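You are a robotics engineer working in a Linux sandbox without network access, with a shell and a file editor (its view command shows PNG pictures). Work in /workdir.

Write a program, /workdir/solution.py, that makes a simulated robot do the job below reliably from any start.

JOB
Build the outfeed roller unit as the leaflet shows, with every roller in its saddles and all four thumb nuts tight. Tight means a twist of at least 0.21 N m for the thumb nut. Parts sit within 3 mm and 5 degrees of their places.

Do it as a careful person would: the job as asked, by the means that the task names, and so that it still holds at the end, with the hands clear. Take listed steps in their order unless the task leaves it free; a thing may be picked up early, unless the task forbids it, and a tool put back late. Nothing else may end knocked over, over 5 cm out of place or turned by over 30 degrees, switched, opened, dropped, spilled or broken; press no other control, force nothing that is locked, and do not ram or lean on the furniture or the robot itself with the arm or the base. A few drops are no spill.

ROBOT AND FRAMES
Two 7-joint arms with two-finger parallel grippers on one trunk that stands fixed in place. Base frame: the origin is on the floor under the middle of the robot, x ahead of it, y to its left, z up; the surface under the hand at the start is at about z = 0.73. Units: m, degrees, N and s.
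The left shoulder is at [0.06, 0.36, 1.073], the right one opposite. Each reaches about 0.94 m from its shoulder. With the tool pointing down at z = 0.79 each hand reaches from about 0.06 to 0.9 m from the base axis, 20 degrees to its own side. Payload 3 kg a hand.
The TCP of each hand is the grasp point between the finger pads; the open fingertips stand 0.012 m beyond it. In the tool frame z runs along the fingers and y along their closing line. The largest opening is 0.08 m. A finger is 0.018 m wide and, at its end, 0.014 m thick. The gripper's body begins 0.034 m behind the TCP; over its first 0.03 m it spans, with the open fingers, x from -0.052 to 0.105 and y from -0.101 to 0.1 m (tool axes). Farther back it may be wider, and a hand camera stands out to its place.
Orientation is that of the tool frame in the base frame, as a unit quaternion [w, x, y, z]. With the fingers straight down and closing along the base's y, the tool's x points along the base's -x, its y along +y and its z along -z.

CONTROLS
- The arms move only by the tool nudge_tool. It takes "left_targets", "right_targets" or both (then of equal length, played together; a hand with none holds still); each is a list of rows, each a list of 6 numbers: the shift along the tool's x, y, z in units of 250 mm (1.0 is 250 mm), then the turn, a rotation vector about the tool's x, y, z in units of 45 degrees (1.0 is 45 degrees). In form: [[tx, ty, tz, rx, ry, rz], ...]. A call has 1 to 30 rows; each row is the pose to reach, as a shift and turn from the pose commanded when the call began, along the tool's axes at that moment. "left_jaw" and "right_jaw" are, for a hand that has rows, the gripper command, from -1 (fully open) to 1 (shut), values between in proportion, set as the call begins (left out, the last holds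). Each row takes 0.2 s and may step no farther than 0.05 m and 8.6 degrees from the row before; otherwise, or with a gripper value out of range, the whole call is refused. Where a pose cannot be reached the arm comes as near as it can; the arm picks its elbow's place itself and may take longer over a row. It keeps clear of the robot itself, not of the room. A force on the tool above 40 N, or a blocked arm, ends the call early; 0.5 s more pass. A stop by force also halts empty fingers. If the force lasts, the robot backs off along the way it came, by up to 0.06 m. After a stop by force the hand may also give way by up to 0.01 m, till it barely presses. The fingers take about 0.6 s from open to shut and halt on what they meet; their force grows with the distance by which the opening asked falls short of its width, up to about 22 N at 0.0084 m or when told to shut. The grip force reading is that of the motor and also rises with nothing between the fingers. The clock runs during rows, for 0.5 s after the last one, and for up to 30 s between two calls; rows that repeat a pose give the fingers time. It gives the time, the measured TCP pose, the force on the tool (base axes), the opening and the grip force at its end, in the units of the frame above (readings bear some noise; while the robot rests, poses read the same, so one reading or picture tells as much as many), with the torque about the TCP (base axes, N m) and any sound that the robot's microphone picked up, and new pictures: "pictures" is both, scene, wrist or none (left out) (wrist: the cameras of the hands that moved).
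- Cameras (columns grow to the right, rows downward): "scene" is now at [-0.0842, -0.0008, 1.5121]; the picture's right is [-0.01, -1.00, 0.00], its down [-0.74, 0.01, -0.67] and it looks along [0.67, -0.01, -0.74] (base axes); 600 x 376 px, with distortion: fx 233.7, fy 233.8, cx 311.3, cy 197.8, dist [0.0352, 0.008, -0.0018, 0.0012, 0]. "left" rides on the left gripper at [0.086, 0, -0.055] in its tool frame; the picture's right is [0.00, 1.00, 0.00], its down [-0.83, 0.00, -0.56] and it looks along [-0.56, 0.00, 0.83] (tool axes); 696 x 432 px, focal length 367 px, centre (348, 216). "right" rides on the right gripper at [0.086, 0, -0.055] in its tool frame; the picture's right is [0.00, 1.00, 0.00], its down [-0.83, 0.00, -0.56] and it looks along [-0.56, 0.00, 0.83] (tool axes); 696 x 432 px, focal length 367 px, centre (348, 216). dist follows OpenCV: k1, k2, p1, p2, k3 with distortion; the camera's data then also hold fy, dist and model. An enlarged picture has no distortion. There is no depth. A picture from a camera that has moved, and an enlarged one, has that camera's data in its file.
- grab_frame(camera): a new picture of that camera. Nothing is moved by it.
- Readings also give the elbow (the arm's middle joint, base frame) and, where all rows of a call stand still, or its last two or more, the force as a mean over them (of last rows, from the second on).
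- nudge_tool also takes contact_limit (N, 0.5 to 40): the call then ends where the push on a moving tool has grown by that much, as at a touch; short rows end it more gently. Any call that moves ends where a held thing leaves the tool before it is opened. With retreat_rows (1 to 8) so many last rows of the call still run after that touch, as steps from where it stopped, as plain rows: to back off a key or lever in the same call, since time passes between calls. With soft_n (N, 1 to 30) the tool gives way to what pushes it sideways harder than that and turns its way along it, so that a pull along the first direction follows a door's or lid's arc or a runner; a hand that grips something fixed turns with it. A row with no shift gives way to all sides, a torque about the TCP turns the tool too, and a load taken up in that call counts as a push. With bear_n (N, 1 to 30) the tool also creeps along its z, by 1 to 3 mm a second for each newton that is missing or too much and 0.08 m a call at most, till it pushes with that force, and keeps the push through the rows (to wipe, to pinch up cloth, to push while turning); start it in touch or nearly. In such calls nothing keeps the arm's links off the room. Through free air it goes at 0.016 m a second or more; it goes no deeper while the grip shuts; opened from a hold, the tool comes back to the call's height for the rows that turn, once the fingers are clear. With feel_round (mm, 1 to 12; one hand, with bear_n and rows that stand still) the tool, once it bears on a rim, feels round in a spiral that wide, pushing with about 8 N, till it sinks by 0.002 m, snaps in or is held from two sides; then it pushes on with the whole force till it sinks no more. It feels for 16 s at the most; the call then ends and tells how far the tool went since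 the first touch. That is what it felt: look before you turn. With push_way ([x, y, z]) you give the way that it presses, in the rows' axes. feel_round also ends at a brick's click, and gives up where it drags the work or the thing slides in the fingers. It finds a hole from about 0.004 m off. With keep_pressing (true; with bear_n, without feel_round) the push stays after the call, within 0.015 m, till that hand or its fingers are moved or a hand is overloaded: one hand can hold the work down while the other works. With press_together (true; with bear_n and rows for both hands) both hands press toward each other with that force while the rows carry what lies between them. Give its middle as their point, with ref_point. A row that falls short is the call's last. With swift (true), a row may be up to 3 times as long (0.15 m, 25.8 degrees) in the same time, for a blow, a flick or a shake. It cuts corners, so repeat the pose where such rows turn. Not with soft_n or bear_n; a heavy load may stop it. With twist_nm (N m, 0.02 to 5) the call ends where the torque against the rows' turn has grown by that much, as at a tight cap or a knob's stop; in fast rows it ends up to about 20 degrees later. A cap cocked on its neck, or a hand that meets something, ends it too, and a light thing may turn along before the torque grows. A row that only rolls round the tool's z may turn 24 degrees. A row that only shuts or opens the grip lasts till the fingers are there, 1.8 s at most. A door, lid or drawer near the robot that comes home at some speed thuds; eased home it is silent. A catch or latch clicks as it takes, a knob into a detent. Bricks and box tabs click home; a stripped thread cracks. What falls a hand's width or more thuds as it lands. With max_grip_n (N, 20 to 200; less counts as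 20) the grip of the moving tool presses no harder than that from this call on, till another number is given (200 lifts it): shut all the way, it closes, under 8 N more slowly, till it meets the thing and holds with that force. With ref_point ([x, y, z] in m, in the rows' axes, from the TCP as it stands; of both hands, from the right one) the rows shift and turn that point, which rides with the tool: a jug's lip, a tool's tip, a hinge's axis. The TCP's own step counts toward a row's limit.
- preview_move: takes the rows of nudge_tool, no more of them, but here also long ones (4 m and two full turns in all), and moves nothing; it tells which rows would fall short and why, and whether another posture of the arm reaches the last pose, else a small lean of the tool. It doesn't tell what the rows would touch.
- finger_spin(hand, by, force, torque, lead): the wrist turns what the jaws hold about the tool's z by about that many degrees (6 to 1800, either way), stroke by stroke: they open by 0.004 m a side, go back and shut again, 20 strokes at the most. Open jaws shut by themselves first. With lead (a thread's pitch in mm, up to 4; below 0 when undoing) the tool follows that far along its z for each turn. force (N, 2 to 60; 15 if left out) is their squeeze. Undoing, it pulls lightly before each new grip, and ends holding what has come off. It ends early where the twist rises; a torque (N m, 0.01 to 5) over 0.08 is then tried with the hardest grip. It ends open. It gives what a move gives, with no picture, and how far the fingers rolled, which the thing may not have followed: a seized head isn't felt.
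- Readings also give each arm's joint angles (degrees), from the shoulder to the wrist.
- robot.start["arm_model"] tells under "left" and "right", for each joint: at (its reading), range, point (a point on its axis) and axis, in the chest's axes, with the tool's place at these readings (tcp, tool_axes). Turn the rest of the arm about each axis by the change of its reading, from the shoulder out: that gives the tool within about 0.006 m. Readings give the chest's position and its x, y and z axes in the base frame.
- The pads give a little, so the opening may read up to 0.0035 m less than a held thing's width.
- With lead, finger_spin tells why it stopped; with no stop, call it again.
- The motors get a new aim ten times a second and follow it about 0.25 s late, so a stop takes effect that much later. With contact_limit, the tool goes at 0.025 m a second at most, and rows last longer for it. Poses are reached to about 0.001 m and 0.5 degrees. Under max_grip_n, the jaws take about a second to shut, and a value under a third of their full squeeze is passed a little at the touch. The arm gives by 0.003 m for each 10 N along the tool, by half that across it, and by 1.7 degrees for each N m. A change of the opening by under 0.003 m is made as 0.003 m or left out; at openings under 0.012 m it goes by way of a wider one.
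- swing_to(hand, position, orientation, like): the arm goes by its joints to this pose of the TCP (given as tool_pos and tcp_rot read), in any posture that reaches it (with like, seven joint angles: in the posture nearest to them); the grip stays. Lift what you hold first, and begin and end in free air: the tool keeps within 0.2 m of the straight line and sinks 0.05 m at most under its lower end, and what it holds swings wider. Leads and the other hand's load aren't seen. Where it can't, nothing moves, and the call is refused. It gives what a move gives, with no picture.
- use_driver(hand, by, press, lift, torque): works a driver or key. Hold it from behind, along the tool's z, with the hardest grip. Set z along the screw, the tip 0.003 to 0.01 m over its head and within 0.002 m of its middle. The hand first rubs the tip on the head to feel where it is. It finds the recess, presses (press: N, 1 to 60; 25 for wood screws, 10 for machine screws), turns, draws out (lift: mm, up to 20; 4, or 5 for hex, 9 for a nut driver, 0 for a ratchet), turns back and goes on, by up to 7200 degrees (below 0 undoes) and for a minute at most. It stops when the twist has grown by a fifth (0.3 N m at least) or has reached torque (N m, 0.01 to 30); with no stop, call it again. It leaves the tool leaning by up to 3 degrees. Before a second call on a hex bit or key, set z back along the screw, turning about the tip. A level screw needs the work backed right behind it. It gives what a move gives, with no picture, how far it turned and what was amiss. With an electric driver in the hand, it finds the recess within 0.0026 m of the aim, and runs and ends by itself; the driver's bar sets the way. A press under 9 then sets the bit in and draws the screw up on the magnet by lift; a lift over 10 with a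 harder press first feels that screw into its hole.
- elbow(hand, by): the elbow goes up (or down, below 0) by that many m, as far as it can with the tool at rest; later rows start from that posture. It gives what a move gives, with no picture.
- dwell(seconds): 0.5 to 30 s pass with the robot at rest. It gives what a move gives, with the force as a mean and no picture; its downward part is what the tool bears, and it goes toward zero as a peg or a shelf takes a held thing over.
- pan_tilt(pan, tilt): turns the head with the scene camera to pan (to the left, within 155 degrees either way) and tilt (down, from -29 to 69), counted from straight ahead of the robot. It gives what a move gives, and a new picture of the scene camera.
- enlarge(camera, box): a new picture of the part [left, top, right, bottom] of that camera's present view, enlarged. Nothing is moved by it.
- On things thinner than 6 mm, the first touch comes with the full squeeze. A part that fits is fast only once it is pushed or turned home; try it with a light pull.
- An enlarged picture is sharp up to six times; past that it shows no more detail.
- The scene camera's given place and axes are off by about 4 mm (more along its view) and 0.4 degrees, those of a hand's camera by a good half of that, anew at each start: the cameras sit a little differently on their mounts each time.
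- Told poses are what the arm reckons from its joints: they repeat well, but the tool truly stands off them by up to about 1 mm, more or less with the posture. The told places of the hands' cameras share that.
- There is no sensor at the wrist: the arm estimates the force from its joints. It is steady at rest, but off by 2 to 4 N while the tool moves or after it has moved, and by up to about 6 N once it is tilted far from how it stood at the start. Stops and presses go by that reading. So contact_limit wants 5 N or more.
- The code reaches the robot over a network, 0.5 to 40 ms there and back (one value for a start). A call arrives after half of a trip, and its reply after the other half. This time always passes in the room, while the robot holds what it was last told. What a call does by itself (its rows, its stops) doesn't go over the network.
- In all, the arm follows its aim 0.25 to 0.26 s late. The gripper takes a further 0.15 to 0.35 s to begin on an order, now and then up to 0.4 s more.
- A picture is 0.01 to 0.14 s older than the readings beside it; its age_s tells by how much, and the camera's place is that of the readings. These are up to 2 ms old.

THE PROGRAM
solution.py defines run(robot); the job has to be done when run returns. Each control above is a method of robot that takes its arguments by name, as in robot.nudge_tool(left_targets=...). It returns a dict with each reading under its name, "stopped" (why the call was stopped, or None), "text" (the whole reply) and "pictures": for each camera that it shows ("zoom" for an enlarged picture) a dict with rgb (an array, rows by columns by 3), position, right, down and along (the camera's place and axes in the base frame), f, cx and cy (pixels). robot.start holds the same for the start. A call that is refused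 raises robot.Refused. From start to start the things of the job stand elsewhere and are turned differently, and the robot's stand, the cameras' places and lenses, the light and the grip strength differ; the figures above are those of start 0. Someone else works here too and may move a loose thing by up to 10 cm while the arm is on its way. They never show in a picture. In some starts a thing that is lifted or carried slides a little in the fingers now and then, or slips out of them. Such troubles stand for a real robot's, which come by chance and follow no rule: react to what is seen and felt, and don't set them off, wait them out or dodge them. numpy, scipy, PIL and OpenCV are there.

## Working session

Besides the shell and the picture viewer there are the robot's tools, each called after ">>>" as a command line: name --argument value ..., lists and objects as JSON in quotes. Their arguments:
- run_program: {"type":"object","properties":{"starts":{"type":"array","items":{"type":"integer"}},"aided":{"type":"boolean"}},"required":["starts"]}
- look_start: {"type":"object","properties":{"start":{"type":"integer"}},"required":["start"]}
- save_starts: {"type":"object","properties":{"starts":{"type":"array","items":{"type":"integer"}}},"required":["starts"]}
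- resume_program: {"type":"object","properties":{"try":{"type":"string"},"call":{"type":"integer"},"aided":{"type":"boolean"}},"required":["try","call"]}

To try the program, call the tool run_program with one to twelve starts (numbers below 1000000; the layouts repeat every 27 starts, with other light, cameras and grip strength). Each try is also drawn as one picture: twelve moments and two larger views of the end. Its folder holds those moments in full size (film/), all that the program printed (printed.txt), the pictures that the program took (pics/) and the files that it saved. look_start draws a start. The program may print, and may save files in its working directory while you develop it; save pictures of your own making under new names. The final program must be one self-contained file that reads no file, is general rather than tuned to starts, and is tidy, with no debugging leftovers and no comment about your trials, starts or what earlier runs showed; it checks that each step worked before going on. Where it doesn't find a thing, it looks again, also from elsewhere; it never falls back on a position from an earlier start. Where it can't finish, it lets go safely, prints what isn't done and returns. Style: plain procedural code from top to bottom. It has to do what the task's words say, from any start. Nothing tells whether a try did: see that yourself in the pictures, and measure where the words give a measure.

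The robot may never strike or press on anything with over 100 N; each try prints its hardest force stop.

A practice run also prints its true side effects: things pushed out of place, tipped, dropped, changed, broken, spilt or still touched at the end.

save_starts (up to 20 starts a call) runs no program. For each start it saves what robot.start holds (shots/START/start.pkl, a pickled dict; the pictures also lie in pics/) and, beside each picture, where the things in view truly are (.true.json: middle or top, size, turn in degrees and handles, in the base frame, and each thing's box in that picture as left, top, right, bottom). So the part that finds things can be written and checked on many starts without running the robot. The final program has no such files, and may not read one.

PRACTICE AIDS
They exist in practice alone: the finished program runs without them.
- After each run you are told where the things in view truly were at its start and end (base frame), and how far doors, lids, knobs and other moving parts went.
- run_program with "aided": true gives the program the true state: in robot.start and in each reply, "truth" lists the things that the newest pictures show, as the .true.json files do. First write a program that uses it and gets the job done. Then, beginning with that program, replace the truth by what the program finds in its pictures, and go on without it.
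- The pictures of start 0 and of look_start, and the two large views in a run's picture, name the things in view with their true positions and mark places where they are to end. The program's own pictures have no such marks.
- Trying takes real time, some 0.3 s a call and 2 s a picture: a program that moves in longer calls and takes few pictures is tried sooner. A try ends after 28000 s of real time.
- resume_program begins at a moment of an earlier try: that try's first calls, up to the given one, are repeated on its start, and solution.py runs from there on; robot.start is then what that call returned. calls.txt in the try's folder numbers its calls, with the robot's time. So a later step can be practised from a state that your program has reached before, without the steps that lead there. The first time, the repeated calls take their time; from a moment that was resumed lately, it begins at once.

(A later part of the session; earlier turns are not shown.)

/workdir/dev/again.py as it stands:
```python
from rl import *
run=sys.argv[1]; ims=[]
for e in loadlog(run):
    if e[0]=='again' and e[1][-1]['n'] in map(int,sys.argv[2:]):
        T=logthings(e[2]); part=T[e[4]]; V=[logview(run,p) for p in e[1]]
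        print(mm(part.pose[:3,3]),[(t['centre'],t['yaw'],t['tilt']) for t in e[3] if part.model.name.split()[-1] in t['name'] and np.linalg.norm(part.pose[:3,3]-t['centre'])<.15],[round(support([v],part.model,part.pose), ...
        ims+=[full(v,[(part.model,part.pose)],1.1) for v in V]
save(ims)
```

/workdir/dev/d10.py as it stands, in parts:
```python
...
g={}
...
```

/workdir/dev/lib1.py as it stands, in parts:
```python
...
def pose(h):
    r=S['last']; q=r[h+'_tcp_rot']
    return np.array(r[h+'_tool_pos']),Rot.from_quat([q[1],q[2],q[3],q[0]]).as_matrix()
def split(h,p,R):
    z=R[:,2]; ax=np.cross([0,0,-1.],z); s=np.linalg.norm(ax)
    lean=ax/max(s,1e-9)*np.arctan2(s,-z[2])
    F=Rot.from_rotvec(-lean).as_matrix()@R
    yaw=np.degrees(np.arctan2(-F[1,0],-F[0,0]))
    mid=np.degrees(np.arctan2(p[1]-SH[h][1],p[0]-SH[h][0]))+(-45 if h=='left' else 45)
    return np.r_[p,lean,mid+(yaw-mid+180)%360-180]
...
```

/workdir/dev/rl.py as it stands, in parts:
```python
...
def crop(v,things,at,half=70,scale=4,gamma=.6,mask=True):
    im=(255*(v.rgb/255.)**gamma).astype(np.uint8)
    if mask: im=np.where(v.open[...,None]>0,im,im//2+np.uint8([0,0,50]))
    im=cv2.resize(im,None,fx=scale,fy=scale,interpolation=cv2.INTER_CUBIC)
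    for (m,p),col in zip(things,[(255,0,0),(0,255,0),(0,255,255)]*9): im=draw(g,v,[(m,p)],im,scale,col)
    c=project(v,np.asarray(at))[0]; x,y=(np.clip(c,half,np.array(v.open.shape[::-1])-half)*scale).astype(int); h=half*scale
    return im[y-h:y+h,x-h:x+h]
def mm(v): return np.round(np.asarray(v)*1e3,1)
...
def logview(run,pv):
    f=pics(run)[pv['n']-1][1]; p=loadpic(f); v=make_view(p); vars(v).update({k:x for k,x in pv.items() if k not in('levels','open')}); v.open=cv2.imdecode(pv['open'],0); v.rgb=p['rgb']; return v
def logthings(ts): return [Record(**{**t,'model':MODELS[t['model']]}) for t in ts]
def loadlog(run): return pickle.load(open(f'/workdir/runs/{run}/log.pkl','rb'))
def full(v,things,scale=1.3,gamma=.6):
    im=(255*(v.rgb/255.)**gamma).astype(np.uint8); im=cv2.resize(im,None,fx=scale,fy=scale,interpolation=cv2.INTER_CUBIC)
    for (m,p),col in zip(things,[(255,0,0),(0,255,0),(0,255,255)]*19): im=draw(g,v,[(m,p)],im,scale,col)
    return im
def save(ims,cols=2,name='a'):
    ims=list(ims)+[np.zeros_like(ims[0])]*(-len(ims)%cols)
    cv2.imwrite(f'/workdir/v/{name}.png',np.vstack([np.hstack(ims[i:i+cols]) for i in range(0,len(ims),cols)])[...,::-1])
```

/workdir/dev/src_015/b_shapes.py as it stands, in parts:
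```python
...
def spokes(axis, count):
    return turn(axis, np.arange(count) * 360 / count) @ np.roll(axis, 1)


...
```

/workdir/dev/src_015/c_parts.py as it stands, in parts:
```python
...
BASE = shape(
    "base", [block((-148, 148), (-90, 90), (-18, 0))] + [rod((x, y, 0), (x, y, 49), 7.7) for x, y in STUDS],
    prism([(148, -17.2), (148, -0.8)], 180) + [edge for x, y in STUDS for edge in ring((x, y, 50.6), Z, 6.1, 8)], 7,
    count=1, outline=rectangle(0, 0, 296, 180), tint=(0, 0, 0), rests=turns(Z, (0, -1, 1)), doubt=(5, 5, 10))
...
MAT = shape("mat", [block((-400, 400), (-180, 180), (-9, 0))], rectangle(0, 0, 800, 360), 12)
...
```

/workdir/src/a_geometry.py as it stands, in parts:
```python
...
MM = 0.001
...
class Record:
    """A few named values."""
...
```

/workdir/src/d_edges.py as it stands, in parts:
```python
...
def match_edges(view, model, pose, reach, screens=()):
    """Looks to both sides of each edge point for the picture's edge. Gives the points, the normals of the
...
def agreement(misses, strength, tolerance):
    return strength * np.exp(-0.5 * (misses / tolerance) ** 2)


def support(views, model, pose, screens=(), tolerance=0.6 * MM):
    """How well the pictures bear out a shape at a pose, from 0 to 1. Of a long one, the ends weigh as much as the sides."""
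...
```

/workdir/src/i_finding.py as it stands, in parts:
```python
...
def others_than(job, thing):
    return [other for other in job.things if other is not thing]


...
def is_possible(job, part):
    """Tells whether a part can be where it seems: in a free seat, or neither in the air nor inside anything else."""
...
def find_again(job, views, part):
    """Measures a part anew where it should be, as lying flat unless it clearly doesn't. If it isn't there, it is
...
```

>>> run_program --starts '[5,10,13,1]' --aided true

```text
start 5: the program ran to its end; ended at 1857 s after 1532 calls; force stops 0; side effects: none; picture: runs/017_start5/film.png
truly, at the start (base frame, m): side rail middle [0.518, 0.054, 0.756], turned -89.0 degrees; keeper strip middle [0.66, -0.252, 0.753], turned 0.0 degrees; side rail middle [0.805, 0.06, 0.756], turned -90.0 degrees; keeper strip middle [0.66, -0.307, 0.753], turned 0.0 degrees; nylon saddle middle [0.462, -0.31, 0.738], turned -62.0 degrees; nylon saddle middle [0.522, -0.157, 0.75], turned 51.0 degrees; nylon saddle middle [0.466, -0.07, 0.745], turned -24.0 degrees; nylon saddle middle [0.853, -0.073, 0.745], turned 174.0 degrees; nylon saddle middle [0.6, -0.359, 0.738], turned -127.0 degrees; nylon saddle middle [0.455, -0.25, 0.738], turned -60.0 degrees; nylon saddle middle [0.86, -0.17, 0.742], turned 79.0 degrees; nylon saddle middle [0.729, -0.155, 0.75], turned -132.0 degrees; steel roller middle [0.535, 0.341, 0.759], turned 0.0 degrees; steel roller middle [0.605, 0.341, 0.759], turned 0.0 degrees; steel roller middle [0.813, 0.359, 0.757], turned 166.0 degrees; steel roller middle [0.745, 0.341, 0.759], turned 0.0 degrees
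truly, at the end (base frame, m): side rail middle [0.732, 0.073, 0.774], turned -87.0 degrees; keeper strip middle [0.74, 0.074, 0.795], turned 89.0 degrees; side rail middle [0.583, 0.066, 0.774], turned -87.0 degrees; keeper strip middle [0.583, 0.065, 0.795], turned -87.0 degrees; nylon saddle middle [0.736, -0.02, 0.78], turned -87.0 degrees; nylon saddle middle [0.731, 0.104, 0.78], turned 93.0 degrees; nylon saddle middle [0.734, 0.042, 0.78], turned -87.0 degrees; nylon saddle middle [0.728, 0.166, 0.78], turned 93.0 degrees; steel roller middle [0.657, 0.1, 0.785], turned -87.0 degrees; steel roller middle [0.663, -0.023, 0.785], turned 93.0 degrees; steel roller middle [0.654, 0.162, 0.785], turned -87.0 degrees; steel roller middle [0.66, 0.039, 0.785], turned 93.0 degrees; thumb nut middle [0.742, -0.355, 0.737], turned 1.0 degrees; thumb nut middle [0.601, -0.127, 0.746], turned 82.0 degrees; thumb nut middle [0.796, -0.133, 0.746], turned -90.0 degrees; thumb nut middle [0.849, -0.136, 0.741], turned -22.0 degrees

start 10: the program ran to its end; ended at 2310 s after 1316 calls; force stops 0; side effects: none; picture: runs/017_start10/film.png
truly, at the start (base frame, m): side rail middle [0.581, -0.04, 0.756], turned -90.0 degrees; keeper strip middle [0.71, -0.352, 0.753], turned 0.0 degrees; side rail middle [0.855, -0.04, 0.756], turned -90.0 degrees; keeper strip middle [0.71, -0.407, 0.753], turned 0.0 degrees; nylon saddle middle [0.533, -0.118, 0.75], turned -51.0 degrees; nylon saddle middle [0.581, -0.242, 0.75], turned -95.0 degrees; nylon saddle middle [0.517, -0.069, 0.745], turned 150.0 degrees; nylon saddle middle [0.919, -0.318, 0.738], turned -111.0 degrees; nylon saddle middle [0.741, -0.247, 0.75], turned -111.0 degrees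; nylon saddle middle [0.556, -0.304, 0.75], turned 36.0 degrees; nylon saddle middle [0.51, -0.293, 0.741], turned -107.0 degrees; nylon saddle middle [0.544, -0.23, 0.75], turned 115.0 degrees; steel roller middle [0.585, 0.241, 0.759], turned 0.0 degrees; steel roller middle [0.655, 0.241, 0.759], turned 0.0 degrees; steel roller middle [0.725, 0.241, 0.759], turned 0.0 degrees; steel roller middle [0.839, 0.219, 0.757], turned 77.0 degrees
truly, at the end (base frame, m): side rail middle [0.643, -0.04, 0.774], turned -90.0 degrees; keeper strip middle [0.642, -0.04, 0.795], turned -90.0 degrees; side rail middle [0.791, -0.042, 0.774], turned 90.0 degrees; keeper strip middle [0.79, -0.042, 0.795], turned 90.0 degrees; nylon saddle middle [0.644, -0.072, 0.78], turned 90.0 degrees; nylon saddle middle [0.792, -0.073, 0.78], turned -90.0 degrees; nylon saddle middle [0.643, -0.133, 0.78], turned 90.0 degrees; nylon saddle middle [0.792, 0.051, 0.78], turned 89.0 degrees; nylon saddle middle [0.644, -0.009, 0.78], turned -90.0 degrees; nylon saddle middle [0.791, -0.135, 0.78], turned 89.0 degrees; nylon saddle middle [0.644, 0.053, 0.78], turned -91.0 degrees; nylon saddle middle [0.792, -0.011, 0.78], turned -90.0 degrees; steel roller middle [0.718, -0.073, 0.785], turned 89.0 degrees; steel roller middle [0.718, 0.052, 0.785], turned 89.0 degrees; steel roller middle [0.718, -0.135, 0.785], turned 89.0 degrees; steel roller middle [0.717, -0.01, 0.785], turned 89.0 degrees

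start 13: the program ran to its end; ended at 3731 s after 2142 calls; force stops 0; side effects: none; picture: runs/017_start13/film.png
truly, at the start (base frame, m): side rail middle [0.531, 0.06, 0.756], turned -90.0 degrees; keeper strip middle [0.66, -0.252, 0.753], turned 0.0 degrees; side rail middle [0.839, 0.215, 0.756], turned 95.0 degrees; keeper strip middle [0.66, -0.307, 0.753], turned 0.0 degrees; nylon saddle middle [0.678, -0.355, 0.741], turned 84.0 degrees; nylon saddle middle [0.47, -0.261, 0.746], turned -145.0 degrees; nylon saddle middle [0.492, 0.17, 0.75], turned 110.0 degrees; nylon saddle middle [0.671, -0.136, 0.75], turned -75.0 degrees; nylon saddle middle [0.465, 0.048, 0.745], turned 17.0 degrees; nylon saddle middle [0.855, -0.044, 0.741], turned 91.0 degrees; nylon saddle middle [0.465, -0.034, 0.741], turned 135.0 degrees; nylon saddle middle [0.822, -0.102, 0.75], turned 86.0 degrees; steel roller middle [0.535, 0.341, 0.759], turned 0.0 degrees; steel roller middle [0.605, 0.341, 0.759], turned 0.0 degrees; steel roller middle [0.675, 0.341, 0.759], turned 0.0 degrees; steel roller middle [0.745, 0.341, 0.759], turned 0.0 degrees
truly, at the end (base frame, m): side rail middle [0.593, 0.06, 0.774], turned -91.0 degrees; keeper strip middle [0.593, 0.06, 0.795], turned 89.0 degrees; side rail middle [0.74, 0.058, 0.774], turned 90.0 degrees; keeper strip middle [0.741, 0.058, 0.795], turned -90.0 degrees; nylon saddle middle [0.741, 0.151, 0.78], turned 89.0 degrees; nylon saddle middle [0.741, 0.027, 0.78], turned 90.0 degrees; nylon saddle middle [0.741, 0.089, 0.78], turned 89.0 degrees; nylon saddle middle [0.74, -0.034, 0.78], turned 90.0 degrees; steel roller middle [0.665, -0.034, 0.785], turned -90.0 degrees; steel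 roller middle [0.667, 0.029, 0.785], turned 89.0 degrees; steel roller middle [0.668, 0.09, 0.785], turned 89.0 degrees; steel roller middle [0.668, 0.151, 0.785], turned 89.0 degrees; thumb nut middle [0.74, -0.07, 0.807], turned 171.0 degrees; thumb nut middle [0.593, 0.187, 0.807], turned -35.0 degrees; thumb nut middle [0.592, -0.069, 0.807], turned -159.0 degrees; thumb nut middle [0.741, 0.186, 0.807], turned 55.0 degrees

start 1: the program ran to its end; ended at 1958 s after 1024 calls; force stops 0; side effects: none; picture: runs/017_start1/film.png
truly, at the start (base frame, m): side rail middle [0.431, 0.06, 0.756], turned -90.0 degrees; keeper strip middle [0.56, -0.252, 0.753], turned 0.0 degrees; side rail middle [0.705, 0.06, 0.756], turned -90.0 degrees; keeper strip middle [0.56, -0.307, 0.753], turned 0.0 degrees; nylon saddle middle [0.433, -0.116, 0.75], turned 122.0 degrees; nylon saddle middle [0.357, -0.138, 0.738], turned 133.0 degrees; nylon saddle middle [0.735, -0.242, 0.75], turned -149.0 degrees; nylon saddle middle [0.351, -0.015, 0.742], turned 92.0 degrees; nylon saddle middle [0.425, -0.19, 0.75], turned -13.0 degrees; nylon saddle middle [0.599, -0.212, 0.75], turned 87.0 degrees; nylon saddle middle [0.571, -0.133, 0.75], turned -93.0 degrees; nylon saddle middle [0.767, 0.058, 0.738], turned 73.0 degrees; steel roller middle [0.435, 0.341, 0.759], turned 0.0 degrees; steel roller middle [0.505, 0.341, 0.759], turned 0.0 degrees; steel roller middle [0.575, 0.341, 0.759], turned 0.0 degrees; steel roller middle [0.708, 0.331, 0.757], turned 24.0 degrees
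truly, at the end (base frame, m): side rail middle [0.641, 0.061, 0.774], turned -90.0 degrees; keeper strip middle [0.641, 0.059, 0.795], turned 90.0 degrees; side rail middle [0.493, 0.06, 0.774], turned -90.0 degrees; keeper strip middle [0.493, 0.06, 0.795], turned 90.0 degrees; nylon saddle middle [0.641, 0.153, 0.78], turned -90.0 degrees; nylon saddle middle [0.641, 0.092, 0.78], turned 90.0 degrees; nylon saddle middle [0.64, 0.03, 0.78], turned 90.0 degrees; steel roller middle [0.567, -0.033, 0.785], turned 90.0 degrees; steel roller middle [0.568, 0.153, 0.785], turned 90.0 degrees; steel roller middle [0.566, 0.031, 0.785], turned -90.0 degrees; steel roller middle [0.567, 0.092, 0.785], turned 90.0 degrees; thumb nut middle [0.641, -0.068, 0.807], turned -67.0 degrees; thumb nut middle [0.493, -0.068, 0.807], turned 120.0 degrees; thumb nut middle [0.492, 0.188, 0.807], turned 80.0 degrees; thumb nut middle [0.64, 0.188, 0.807], turned -67.0 degrees; folded grey t-shirt middle [0.558, 0.696, 0.759], turned -89.0 degrees
```

```bash
cd /workdir; python3 dev/brief.py 017_start5 017_start1 | cut -c1-210
```

```text
## 017_start5 (7 plain) 
survey True [sid [77 64] sad [79 69 75 80 75 71 78 59] rol [67 66 58 58] kee [73 72] thu [72 68 66 63] bas [74] mat [79] rol [71] sti [89] lea [70]]
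c131 sad (727,-155,749) r c2.4 w24+25 l0 e(0,0,9) S5
c165 sad (852,-74,744) u0.9 r c14.7 w16+25 l24 noseat noins:p86 down
c186 sad (464,-70,747) u0.9 r c5.0 w24+17 l28 e(0,0,8) S3
c218 sad#1 (626,-182,750) r c2.8 w24+25 l8 S2
c272 sad (859,-170,741) u-0.0 r c36.4 w16+25 l22 noseat noins:p117 down
c295 sad#1 (686,31,768) u0.0 l c15.8 w16+25 l37 noseat noins:p122 down
c318 sad#2 (534,-152,750) l c4.2 w16+25 l0 S1
c344 sad (452,-250,739) u-0.0 r c21.9 w24+17 l19 load!w23.6:p135 noins:p135 down
c367 sad#1 (569,-187,749) r c4.2 w16+25 l0 S7
c393 sad (459,-309,738) u-0.0 r c23.5 w24+25 l19 load!w23.5:p148 noins:p148 e(0,-1,5) down
c414 sad#1 (527,-174,751) r c4.2 w16+25 l0 S0
c440 sad (598,-360,737) u0.0 r c18.5 w24+25 l30 noseat noins:p161 down
c461 sad#1 (527,-154,749) l c4.3 w16+25 l0 S6
c567 rol (813,359,759) l c1.6 w36+25 l0 STOP[swing_to stopped (left hand): the held thing left the tool; the c] SOUND ['heard: thud'] noins:p198 down +rol searched
c630 str (658,-252,753) r c1.9 w22+25 l0 e(0,0,5)
c658 str#1 (742,58,803) l c2.0 w22+25 l8 load!w21.8:p223 noins:p223 STOP[nudge_tool stopped in row 3 (left hand): the held thing left the ] e(0,5,1) down searched
c695 str (657,-307,753) r c1.9 w22+25 l0 unit!:p233 unit!:p234 noins:p234 down +str +nut +nut +nut +nut
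survey True [sid [64 77] sad [71 80 59 78 69 79 75 75] rol [58 66 58 67] kee [75] thu [74 69 70 65] bas [74] mat [81] rol [74] sti [90] lea [70]]
c799 str (657,-307,753) r c3.0 w22+25 l0 S1 searched searched searched searched
Not done: 1 x keeper strip not in place, 4 x thumb nut not in place
END real 1677
## 017_start1 (14 plain) 
survey True [sid [72 72] sad [71 71 79 75 78 76 69 72] rol [67 71 67 59] kee [78 78] thu [72 72 74 66] bas [78] mat [78] rol [73] sti [90] lea [68]]
c88 rai (704,59,755) notake:p63
c93 rai#1 (704,59,758) +rai LOST:p65 notake:p65 searched
c155 sad (570,-133,750) l c2.3 w24+25 l0 e(1,0,9) S5
c187 sad (765,57,738) u0.0 l c27.1 w24+25 l8 noseat noins:p94 down
c208 sad#1 (582,61,766) u-0.0 r c14.9 w24+25 l31 noseat noins:p99 down
c231 sad#2 (557,31,766) r c2.3 w24+25 l0 S2
c283 sad (350,-14,742) u0.0 r c16.3 w16+25 l45 noseat noins:p120 down
c304 sad#1 (567,16,767) r c2.3 w24+25 l0 S4
c330 sad (598,-212,749) r c5.2 w16+11 l0 e(1,0,11) S7
c388 sad (355,-137,737) u0.0 l c15.9 w24+17 l45 noseat noins:p151 e(0,0,3) down
c411 sad#1 (452,-157,751) l c4.2 w16+25 l0 S0
c663 nut (709,-132,747) LOST:p229 notake:p229 +nut searched
c694 nut (709,-133,746) +nut LOST:p237 notake:p237 searched
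c698 nut (709,-133,745) LOST:p239 notake:p239 +nut searched
c728 nut (709,-133,746) +nut LOST:p247 notake:p247 searched
c732 nut (709,-133,746) +nut LOST:p249 notake:p249 searched
c738 nut (709,-133,745) LOST:p251 notake:p251 +nut searched
c768 nut (709,-133,745) LOST:p259 notake:p259 +nut searched
c798 nut (709,-132,745) LOST:p267 notake:p267 +nut searched
c828 nut (709,-133,746) +nut LOST:p275 notake:p275 searched
c834 nut (709,-133,745) LOST:p277 notake:p277 +nut searched
c954 nut (749,-196,740) u0.8 r c10.4 w29+25 l13 noseat noins:p310 down
c975 nut#1 (597,-172,744) l c2.3 w29+25 l0 sp990 S2 sp1140 S2 sp269 S2
The roller unit is built and its thumb nuts are tight.
END real 1689
```

```bash
cd /workdir && cat > dev/seg.sh <<'E'
#!/bin/bash
awk "/c$2 p[0-9]+\] ==/{p=1} /c$3 p[0-9]+\] ==/{p=0} p" /workdir/runs/$1/printed.txt | grep -v -E "STOP.*as much" | sed -E 's/ +/ /g; s/\[ /[/g; s/^\[[0-9]+ /[/; s/(lean [0-9]+) \[.*/\1/' | cut -c1-${4:-140}
E
chmod +x dev/seg.sh; dev/seg.sh 017_start5 630 695; ./py dev/again.py 017_start5 220 222
```

```text
[c630 p212] == keeper strip try 0 at [658 -252 753] up [0. -0. 1.] real 655
[c638 p214] found True seat None sup 0.76 moved [1. -0.7 -0.2] terr [-0.9 -1. 0. ]
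[c638 p214] grip right c1.9 w22+25 lean 0 held [-62. -0. 5.5]
[c640 p214] move right True err [-0.2 -0. -0.3] [0.2 -0.1 -0.1] goal [597 -252 758] lean 0
[c642 p214] take True
[c643 p215] load True w21.6 sup 0.68 d [-0.2 -0. 0. ] [0. 0.1 0. ]
[c647 p216] load True w21.6 sup 0.73 d [-0. -0. 4.3] [-0. 3. -0.]
[c647 p216] unit True [-1. -1.3 0.1] [-0.0, 0.01, -0.29]
[c649 p217] load True w21.6 sup 0.68 d [-0. 0. -0.] [-0. 0. -0.]
[c649 p217] unit True [0.1 -0.1 0.1] [0.0, -0.0, -0.05]
[c651 p217] move right False err [-0. 0.2 5.2] [0.4 -0.4 -0.5] goal [741 -4 800] lean 3
[c652 p218] load True w21.6 sup 0.52 d [0. -0. 0.] [0. -1. 0.]
[c652 p218] insert True
[c658 p220] unit True [-0.3 0.5 -0.2] [-0.0, -0.0, 0.18]
[c658 p220] found True seat None sup 0.71 moved [-0.5 -0.4 3.9] terr [-0.7 -0.6 -0.3]
[c658 p220] == keeper strip try 1 at [742 58 803] up [0.1 0.1 1. ] real 680
[c666 p222] found True seat None sup 0.74 moved [0.9 1.5 2.1] terr [0.3 1. 1.8]
[c666 p222] grip left c2.0 w22+25 lean 8 held [-62. -0. 5.5]
[c668 p222] move left True err [0. -0. -0.1] [-0.2 0.1 0. ] goal [744 121 814] lean 8
[c670 p222] move left True err [-0.6 -4.3 -0.8] [0.2 -0.2 0.5] goal [744 121 854] lean 8
[c670 p222] take True
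[c671 p223] load False w21.8 sup 0.15 d [0. 0. 0.] [0. 0. 0.]
[c671 p223] insert False
[c672 p223] STOP nudge_tool stopped in row 3 (left hand): the held thing left the tool; the commanded pose is now the measured one
[c672 p223] move left False err [0.5 4.7 1.1] [0.1 0.1 -0.5] goal [744 117 933] lean 8
[c672 p223] set_down None
[c695 p229] search_near None
[742.8  58.8 799.8] [([0.743, 0.059, 0.804], 89.0, 3)] [np.float64(0.62), np.float64(0.51)]
[742.3  58.4 803.7] [([0.743, 0.059, 0.804], 89.0, 3)] [np.float64(0.36), np.float64(0.39)]
```

View /workdir/v/a.png

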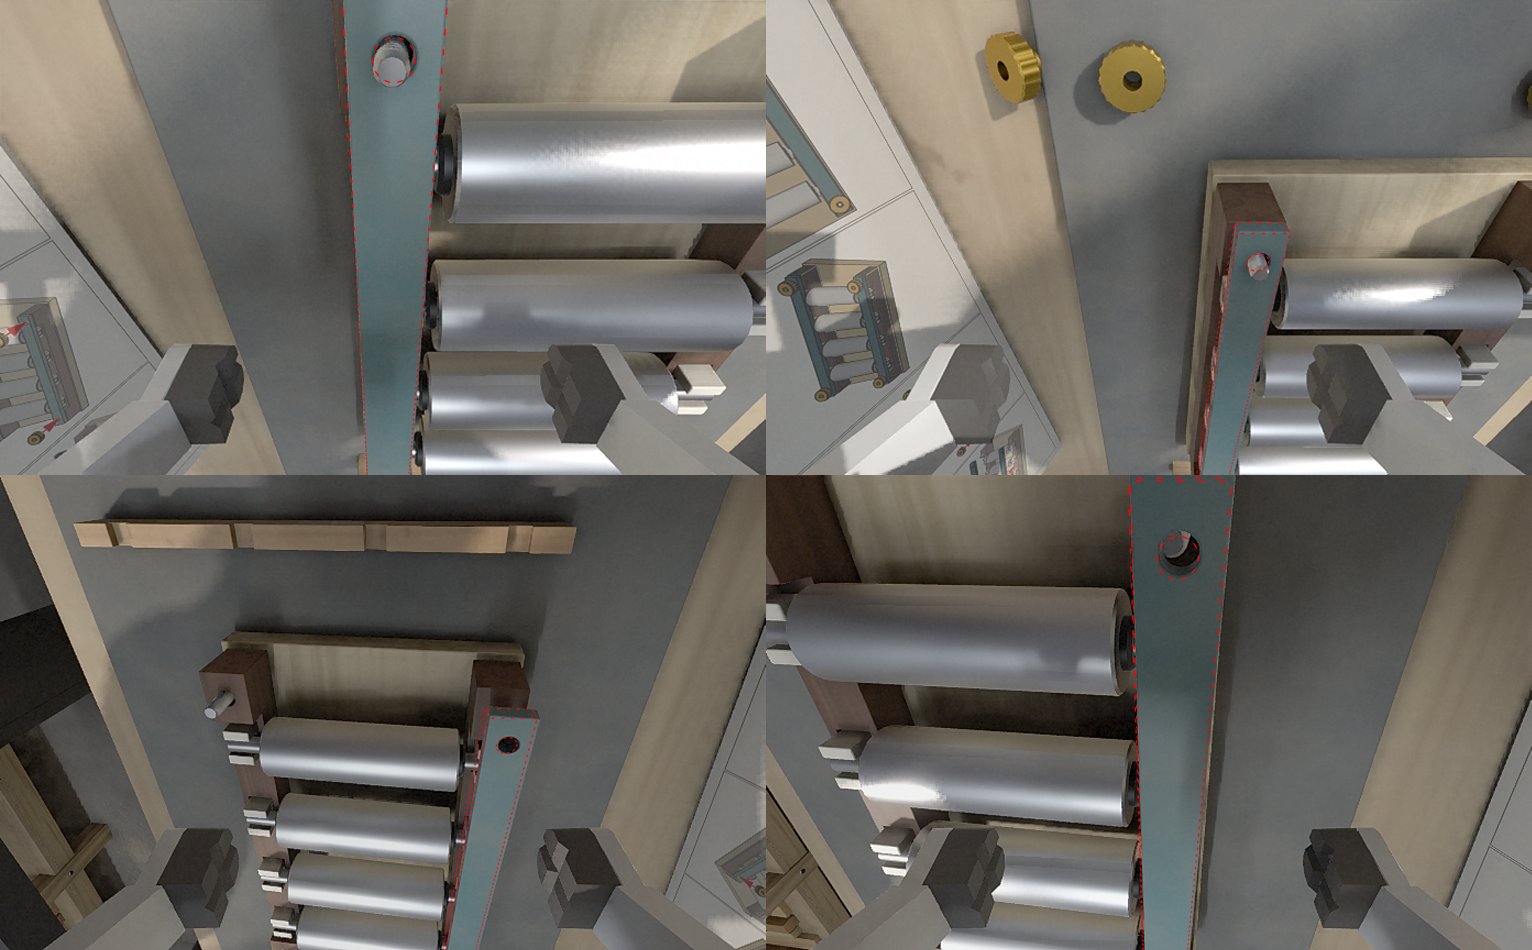

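```bash
cd /workdir && cat > dev/why.py <<'E'
from rl import *
run=sys.argv[1]; ims=[]
for kind,vs,ts,truth,k,h in loadlog(run):
    if kind=='again' and vs[-1]['n'] in map(int,sys.argv[2:]):
        T=logthings(ts); part=T[k]; V=[logview(run,p) for p in vs]; before=part.pose
        job=Record(things=T,base=[t for t in T if t.model is BASE][0],floor=[t for t in T if t.model is MAT][0].pose[2,3]-.009); others=others_than(job,part)
        def spy(view,p,scr):
            _,n,m,s,L=match_edges(view,p.model,p.pose,.9*MM,scr); W=L[:,None] if p.model.outline else (n@view.pose[:3,:3]@spokes(Z,12).T)**4
            return round(float(np.min(agreement(m,s,.6*MM)@W/(W.sum(0)+2))),2)
        g['spot']=lambda *a:None
        r=find_again(job,V,part)
        print(vs[-1]['n'],r,mm(before[:3,3]),mm(part.pose[:3,3]),part.pose[2,:3],'sup %.2f'%support(V,part.model,part.pose,others),[spy(v,part,others) for v in V],'possible',is_possible(job,part),'floor',mm(job.floor),[(t['centre'],t['yaw'],t['tilt']) for t in truth if part.model.name.split()[-1] in t['name'] and np.linalg.norm(part.pose[:3,3]-t['centre'])<.12])
        ims+=[full(v,[(part.model,part.pose)],.6) if part.model.outline else cv2.resize(crop(v,[(part.model,part.pose)],part.pose[:3,3],100,2)[76:324],(418,259)) for v in V]
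save(ims,4)
E
./py dev/why.py 017_start1 63 65 229 237
```

```text
63 True [704.1  59.8 755.7] [704.3  59.8 758. ] [ 0. -0.  1.] sup 0.61 [0.76, 0.12] possible True floor 728.8 [([0.719, 0.088, 0.756], -90.0, 0)]
65 False [704.3  59.8 758. ] [704.3  59.8 758. ] [ 0. -0.  1.] sup 0.17 [0.17, 0.15] possible True floor 728.8 [([0.719, 0.088, 0.756], -90.0, 0)]
229 False [ 709.4 -132.9  747.8] [ 709.2 -131.7  744.6] [-0. -0.  1.] sup 0.73 [0.62, 0.6] possible False floor 730.7 []
237 False [ 709.4 -133.   746. ] [ 710.3 -132.9  745.2] [-0. -0.  1.] sup 0.74 [0.66, 0.63] possible False floor 730.7 []
```

View /workdir/v/a.png

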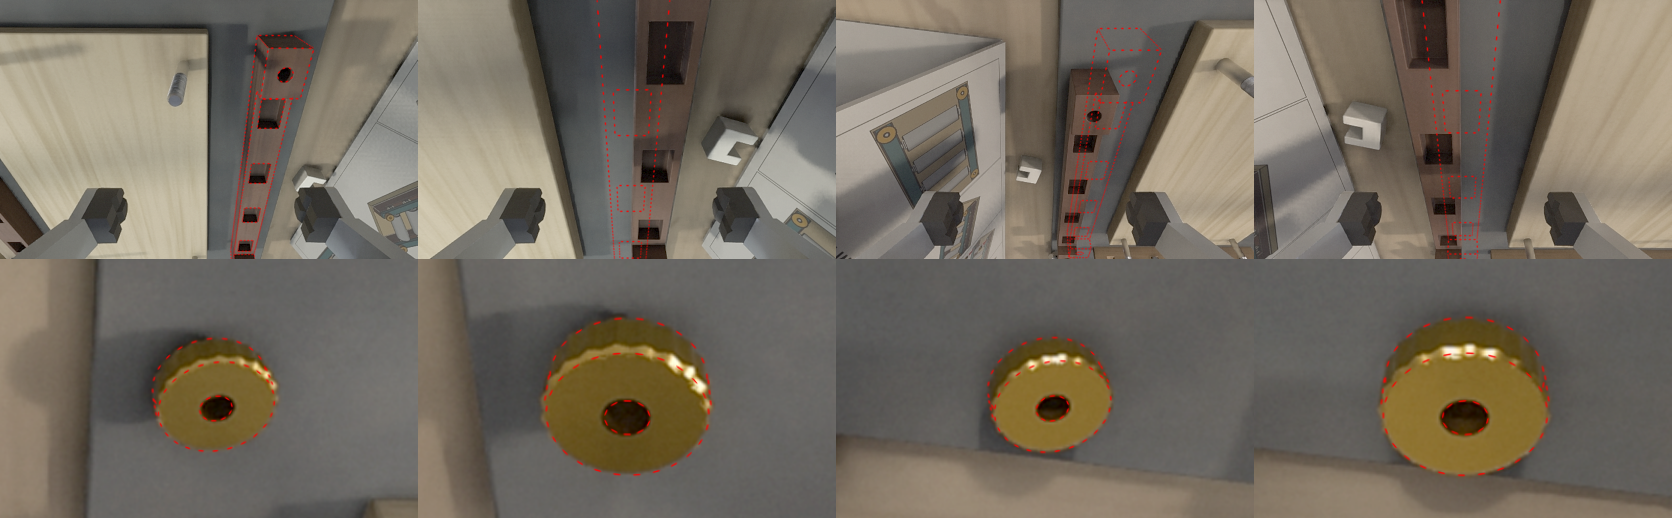

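```bash
cd /workdir && ls && wc -l src/*.py && ls tries 2>/dev/null | tail -20
```

```text
dev
pics
py
runs
shots
solution.py
src
start0
v
   80 src/a_geometry.py
   76 src/b_shapes.py
   93 src/c_parts.py
  170 src/d_edges.py
  166 src/e_search.py
   71 src/f_motion.py
  153 src/g_room.py
  104 src/h_looking.py
  200 src/i_finding.py
  140 src/j_planning.py
  194 src/k_handling.py
   79 src/l_job.py
 1526 total
```

```bash
cd /workdir && cat src/a_*.py src/b_*.py src/c_*.py
```

```text
import itertools

import cv2
import numpy as np
from scipy.spatial.transform import Rotation

MM = 0.001
X, Y, Z = np.eye(3)


class Record:
    """A few named values."""

    def __init__(self, **values):
        vars(self).update(values)


# ---------------------------------------------------------------- poses (4 x 4 matrices)

def unit(vector):
    return vector / np.maximum(np.linalg.norm(vector, axis=-1, keepdims=True), 1e-12)


def rotation_by(vector):
    angle, cross = np.linalg.norm(vector, axis=-1)[..., None, None], np.cross(np.eye(3), unit(vector)[..., None, :])
    return np.eye(3) + np.sin(angle) * cross + (1 - np.cos(angle)) * cross @ cross


def turn(axis, degrees):
    return rotation_by(np.multiply.outer(np.radians(degrees), axis))


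def arc(cosine):
    return np.degrees(np.arccos(np.clip(cosine, -1, 1)))


def angle_of(rotation):
    return arc((np.trace(rotation, axis1=-2, axis2=-1) - 1) / 2)


def frame(place=(0, 0, 0), rotation=np.eye(3)):
    place, rotation = np.asarray(place, float), np.asarray(rotation)
    pose = np.zeros(np.broadcast_shapes(place.shape[:-1], rotation.shape[:-2]) + (4, 4))
    pose[..., :3, :3], pose[..., :3, 3], pose[..., 3, 3] = rotation, place, 1
    return pose


def inverse(pose):
    back = np.swapaxes(pose[..., :3, :3], -1, -2)
    return frame(-(back @ pose[..., :3, 3:])[..., 0], back)


def apply(pose, points):
    return points @ np.swapaxes(pose[..., :3, :3], -1, -2) + pose[..., None, :3, 3]


def shifted(pose, shift):
    return frame(shift) @ pose


def raised(pose, height):
    return shifted(pose, np.multiply.outer(height, Z))


def distance(first, second):
    return np.linalg.norm(first[..., :3, 3] - second[..., :3, 3], axis=-1)


def levelled(pose):
    return frame(pose[:3, 3], turn(Z, np.degrees(np.arctan2(pose[1, 0], pose[0, 0]))))


def squared(pose):
    """The pose turned a little, so that the axis which is nearest to upright stands so."""
    axis = pose[:3, np.argmax(abs(pose[2, :3]))]
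    return frame(pose[:3, 3], rotation_by(np.cross(axis, Z) * np.sign(axis[2])) @ pose[:3, :3])


def grid(*axes):
    return np.array(list(itertools.product(*axes)), float)


# ---------------------------------------------------------------- shapes (given in mm)

def block(xs, ys, zs):
    """A convex solid: its corners, and its faces as normals and offsets."""
    low, high = np.sort([xs, ys, zs]).T * MM
    return Record(corners=grid(xs, ys, zs) * MM, normals=np.r_[np.eye(3), -np.eye(3)], offsets=np.r_[high, -low],
                  radius=None)


def spokes(axis, count):
    return turn(axis, np.arange(count) * 360 / count) @ np.roll(axis, 1)


def rod(start, end, diameter):
    """A cylinder along a coordinate axis, as a convex solid."""
    start, end, radius = np.multiply(start, MM), np.multiply(end, MM), diameter / 2 * MM
    axis = unit(end - start)
    out = spokes(axis, 16)
    return Record(corners=np.r_[start + radius * out, end + radius * out], normals=np.r_[out, [axis, -axis]],
                  offsets=np.r_[out @ start + 0.98 * radius, axis @ end, -axis @ start],
                  radius=radius, start=start, end=end, axis=axis)


def loop(corners):
    return list(zip(corners, np.roll(corners, -1, axis=0)))


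def ring(middle, axis, diameter, count=16):
    return loop(middle + spokes(axis, count) * diameter / 2 / np.cos(np.pi / count))


def rectangle(x, z, length, width):
    return loop(np.array([(-1, -1, 0), (1, -1, 0), (1, 1, 0), (-1, 1, 0)]) * (length / 2, width / 2, 0) + (x, 0, z))


def prism(half_profile, width):
    """The edges of a shape with a mirrored (x, z) profile, drawn out along y."""
    profile = half_profile + [(-x, z) for x, z in half_profile[::-1]]
    near, far = (np.array([(x, y, z) for x, z in profile]) for y in (-width / 2, width / 2))
    return loop(near) + loop(far) + list(zip(near, far))


def shape(name, solids, edges, spacing, **more):
    """Solids hide things and collide; the edges, as points with directions, are what pictures show."""
    points, tangents = [], []
    for start, end in np.array(edges, float):
        count = max(1, round(np.linalg.norm(end - start) / spacing))
        points += [(start + (end - start) * (i + 0.5) / count) * MM for i in range(count)]
        tangents += [unit(end - start)] * count
    corners = np.concatenate([solid.corners for solid in solids])
    return Record(name=name, solids=solids, points=np.array(points), tangents=np.array(tangents), corners=corners,
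                  spacing=spacing * MM, size=np.ptp(corners, axis=0), **more)


def moved_solid(solid, pose):
    normals = solid.normals @ pose[:3, :3].T
    moved = Record(corners=apply(pose, solid.corners), normals=normals, offsets=solid.offsets + normals @ pose[:3, 3],
                   radius=solid.radius)
    if solid.radius:
        moved.start, moved.end = apply(pose, np.array([solid.start, solid.end]))
        moved.axis = pose[:3, :3] @ solid.axis
    return moved


def compound(members):
    """One shape made of several, each given with its pose."""
    return Record(solids=[moved_solid(solid, pose) for model, pose in members for solid in model.solids],
                  points=np.concatenate([apply(pose, model.points) for model, pose in members]),
                  tangents=np.concatenate([model.tangents @ pose[:3, :3].T for model, pose in members]),
                  spacing=5 * MM, size=members[0][0].size)


def inside(model, points, margin=0):
    return np.any([np.all(points @ solid.normals.T <= solid.offsets + margin, axis=-1) for solid in model.solids], axis=0)


# ---------------------------------------------------------------- the things (mm; x along each, z up as built)
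# outline, tint, rests and doubt serve the search: the rough shape from above, the weights of the logarithms of red,
# green and blue that pick a thing out, the ways it may lie, and how far off a first guess may be. seats are the
# places in the base's frame, and entry is how far over its seat a part begins to fit. holds tell where the fingers
# may take a part: the middle, the way across, the width, and how far beyond the TCP that middle may lie.

def turns(axis, angles):
    return turn(axis, np.array(angles, float))


def combined(*sets):
    """Every product of one matrix from each set."""
    result = sets[0]
    for more in sets[1:]:
        result = (result[:, None] @ more[None]).reshape((-1,) + more.shape[1:])
    return result


def bars(name, apart, length, height):
    """Two wooden bars side by side, on which parts lie ready."""
    tops = [edge for x in (-apart / 2, apart / 2) for edge in rectangle(x, height / 2, 12, length)]
    solids = [block((x - 6, x + 6), (-length / 2, length / 2), (-height / 2, height / 2)) for x in (-apart / 2, apart / 2)]
    return shape(name, solids, tops, 4)


STUDS = grid((-128, 128), (-74, 74))
POCKETS = (-93, -31, 31, 93)
HALF_TURNS = turns(Z, (0, 180))
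TILTS = np.r_[[np.eye(3)], turns(X, (-28, 28)), turns(Y, (-28, 28))]

BASE = shape(
    "base", [block((-148, 148), (-90, 90), (-18, 0))] + [rod((x, y, 0), (x, y, 49), 7.7) for x, y in STUDS],
    prism([(148, -17.2), (148, -0.8)], 180) + [edge for x, y in STUDS for edge in ring((x, y, 50.6), Z, 6.1, 8)], 7,
    count=1, outline=rectangle(0, 0, 296, 180), tint=(0, 0, 0), rests=turns(Z, (0, -1, 1)), doubt=(5, 5, 10))

RAIL = shape(
    "side rail",
    [block((-144, 144), (-13, 13), (-17, 4.3))] + [block((s * 112, s * 144), (-13, 13), (-17, 17)) for s in (-1, 1)],
    prism([(143.7, -16.7), (143.7, 16.7), (112.2, 16.7), (112.2, 4.6)], 25.8)
    + [edge for x in POCKETS for edge in rectangle(x, 4, 25, 17)]
    + [edge for x, z in grid((-128, 128), (-16.7, 16.7)) for edge in ring((x, 0, z), Z, 9, 8)], 4,
    count=2, outline=rectangle(0, 7, 288, 25), tint=(5, -10, 5), doubt=(15, 7.5, 12.5),
    rests=combined(turns(Z, (0, -1, 1)), turns(X, (0, 90, 180, 270))),
    symmetries=HALF_TURNS, seats=frame(grid((0,), (-74, 74), (17,)) * MM), entry=51 * MM,
    holds=[((0, 0, -6), Y, 26, 8), ((0, 0, -6.3), Z, 21.3, 8), ((0, 0, -6.3), -Z, 21.3, 8)])
END_HOLDS = [((128, y, z), way, 32, 12.5) for y in (-8, 0, 8) for z in (10, 14) for way in (X, -X)]

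SADDLE = shape(
    "saddle", [block((-12, 12), (-8, 8), (-11, 0))] + [block((s * 5.6, s * 12), (-8, 8), (-11, 11)) for s in (-1, 1)],
    prism([(11.9, -10.7), (11.9, 10.7), (5.6, 10.7), (5.6, -0.2)], 15.85), 2.5,
    count=8, outline=None, tint=(-0.6, 0, 1.6), doubt=(5, 5, 10),
    rests=combined(turns(Z, range(0, 360, 15)), TILTS, np.r_[turns(X, (0, 90, 180)), turns(Y, (90,))]),
    symmetries=HALF_TURNS, seats=frame(grid(POCKETS, (-74, 74), (23,)) * MM), entry=10 * MM,
    holds=[((0, 0, 0), across, width, 15) for across, width in ((Y, 16), (X, 24), (Z, 22), (-Z, 22))])

ROLLER = shape(
    "roller", [rod((-55, 0, 0), (55, 0, 0), 36.2)] + [rod((s * 60, 0, 0), (s * 81.5, 0, 0), 9.85) for s in (-1, 1)],
    [edge for s in (-1, 1) for edge in ring((s * 56.1, 0, 0), X, 34.3, 20) + ring((s * 81.6, 0, 0), X, 9.5, 8)], 5,
    count=4, outline=rectangle(0, 0, 112, 37) + [((s * 62, y, 0), (s * 82, y, 0)) for s, y in grid((-1, 1), (-5, 5))],
    tint=(0, 0, 0), doubt=(10, 5, 10), rests=combined(turns(Z, (0, -2, 2)), turns(Y, (0, -7, 7))),
    symmetries=combined(HALF_TURNS, turns(X, range(-42, 43, 6))),
    seats=frame(grid(POCKETS, (0,), (28,)) * MM, turn(Z, 90)), entry=11 * MM, holds=[((0, 0, 0), Y, 36, 6)])

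KEEPER = shape(
    "keeper strip", [block((-144, 144), (-11, 11), (-4, 4))],
    prism([(143.7, -3.7), (143.7, 3.7)], 21.9) + [edge for x in (-128, 128) for edge in ring((x, 0, 3.7), Z, 9.5, 10)], 4,
    count=2, outline=rectangle(0, 3, 288, 23), tint=(-4, 4, 0), doubt=(10, 5, 10),
    rests=combined(turns(Z, (0, -1, 1)), turns(Y, (0, -2, 2))),
    symmetries=HALF_TURNS, seats=frame(grid((0,), (-74, 74), (38,)) * MM), entry=17 * MM, holds=[((-62, 0, 0), Y, 22, 10)])

NUT = shape(
    "thumb nut", [rod((0, 0, -1.6), (0, 0, 7), 29.3), rod((0, 0, -7.5), (0, 0, -2), 16)],
    ring((0, 0, 7.5), Z, 28.3, 24) + ring((0, 0, -2.1), Z, 29, 24) + ring((0, 0, -7.5), Z, 16, 14)
    + ring((0, 0, 7.5), Z, 7.8, 10) + ring((0, 0, -7.5), Z, 7.8, 10), 3,
    count=4, outline=None, tint=(0.5, 0.5, -1), doubt=(5, 5, 10),
    rests=np.r_[turns(X, (0, 180)), combined(turns(Z, range(0, 360, 30)), turns(X, (18, 36, 90, 155)))],
    symmetries=turns(Z, range(0, 360, 10)), seats=frame(np.c_[STUDS, [49.5] * 4] * MM), entry=8.5 * MM,
    holds=[((0, 0, 0), Y, 29, 10)])

PARTS = (RAIL, SADDLE, ROLLER, KEEPER, NUT)

RACK, STICKS = bars("roller rack", 145, 258, 21), bars("sticks", 180, 100, 10)
MAT = shape("mat", [block((-400, 400), (-180, 180), (-9, 0))], rectangle(0, 0, 800, 360), 12)
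LEAFLET = shape("leaflet", [block((-215, 215), (-150, 150), (-6, 0))], rectangle(0, 0, 420, 297), 12)

FINGERS = shape("open fingers", [block((-20, 20), (-100, 100), (-120, -110))], [
    np.add(edge, 40 * Y) * (1, side, 1) for side in (-1, 1) for edge in (
        ((6.5, 1, 11.38), (6.5, 8, 11.38)), ((-8.9, 0.5, -5.58), (-8.9, 7.5, -5.58)),
        ((8.76, 0.5, -5.58), (8.76, 7.5, -5.58)), ((-8.75, 0, -6), (-8.75, 0, 0)), ((-8.75, 0, 5), (-8.75, 0, 8)),
        ((5, 0, 11.9), (2, 0, 11.9)), ((-2, 0, 11.9), (-5, 0, 11.9)), ((8.75, 9.48, -5.5), (8.75, 9.48, 7)),
        ((7, 8.4, -5.58), (-7, 8.4, -5.58)))], 1)
```

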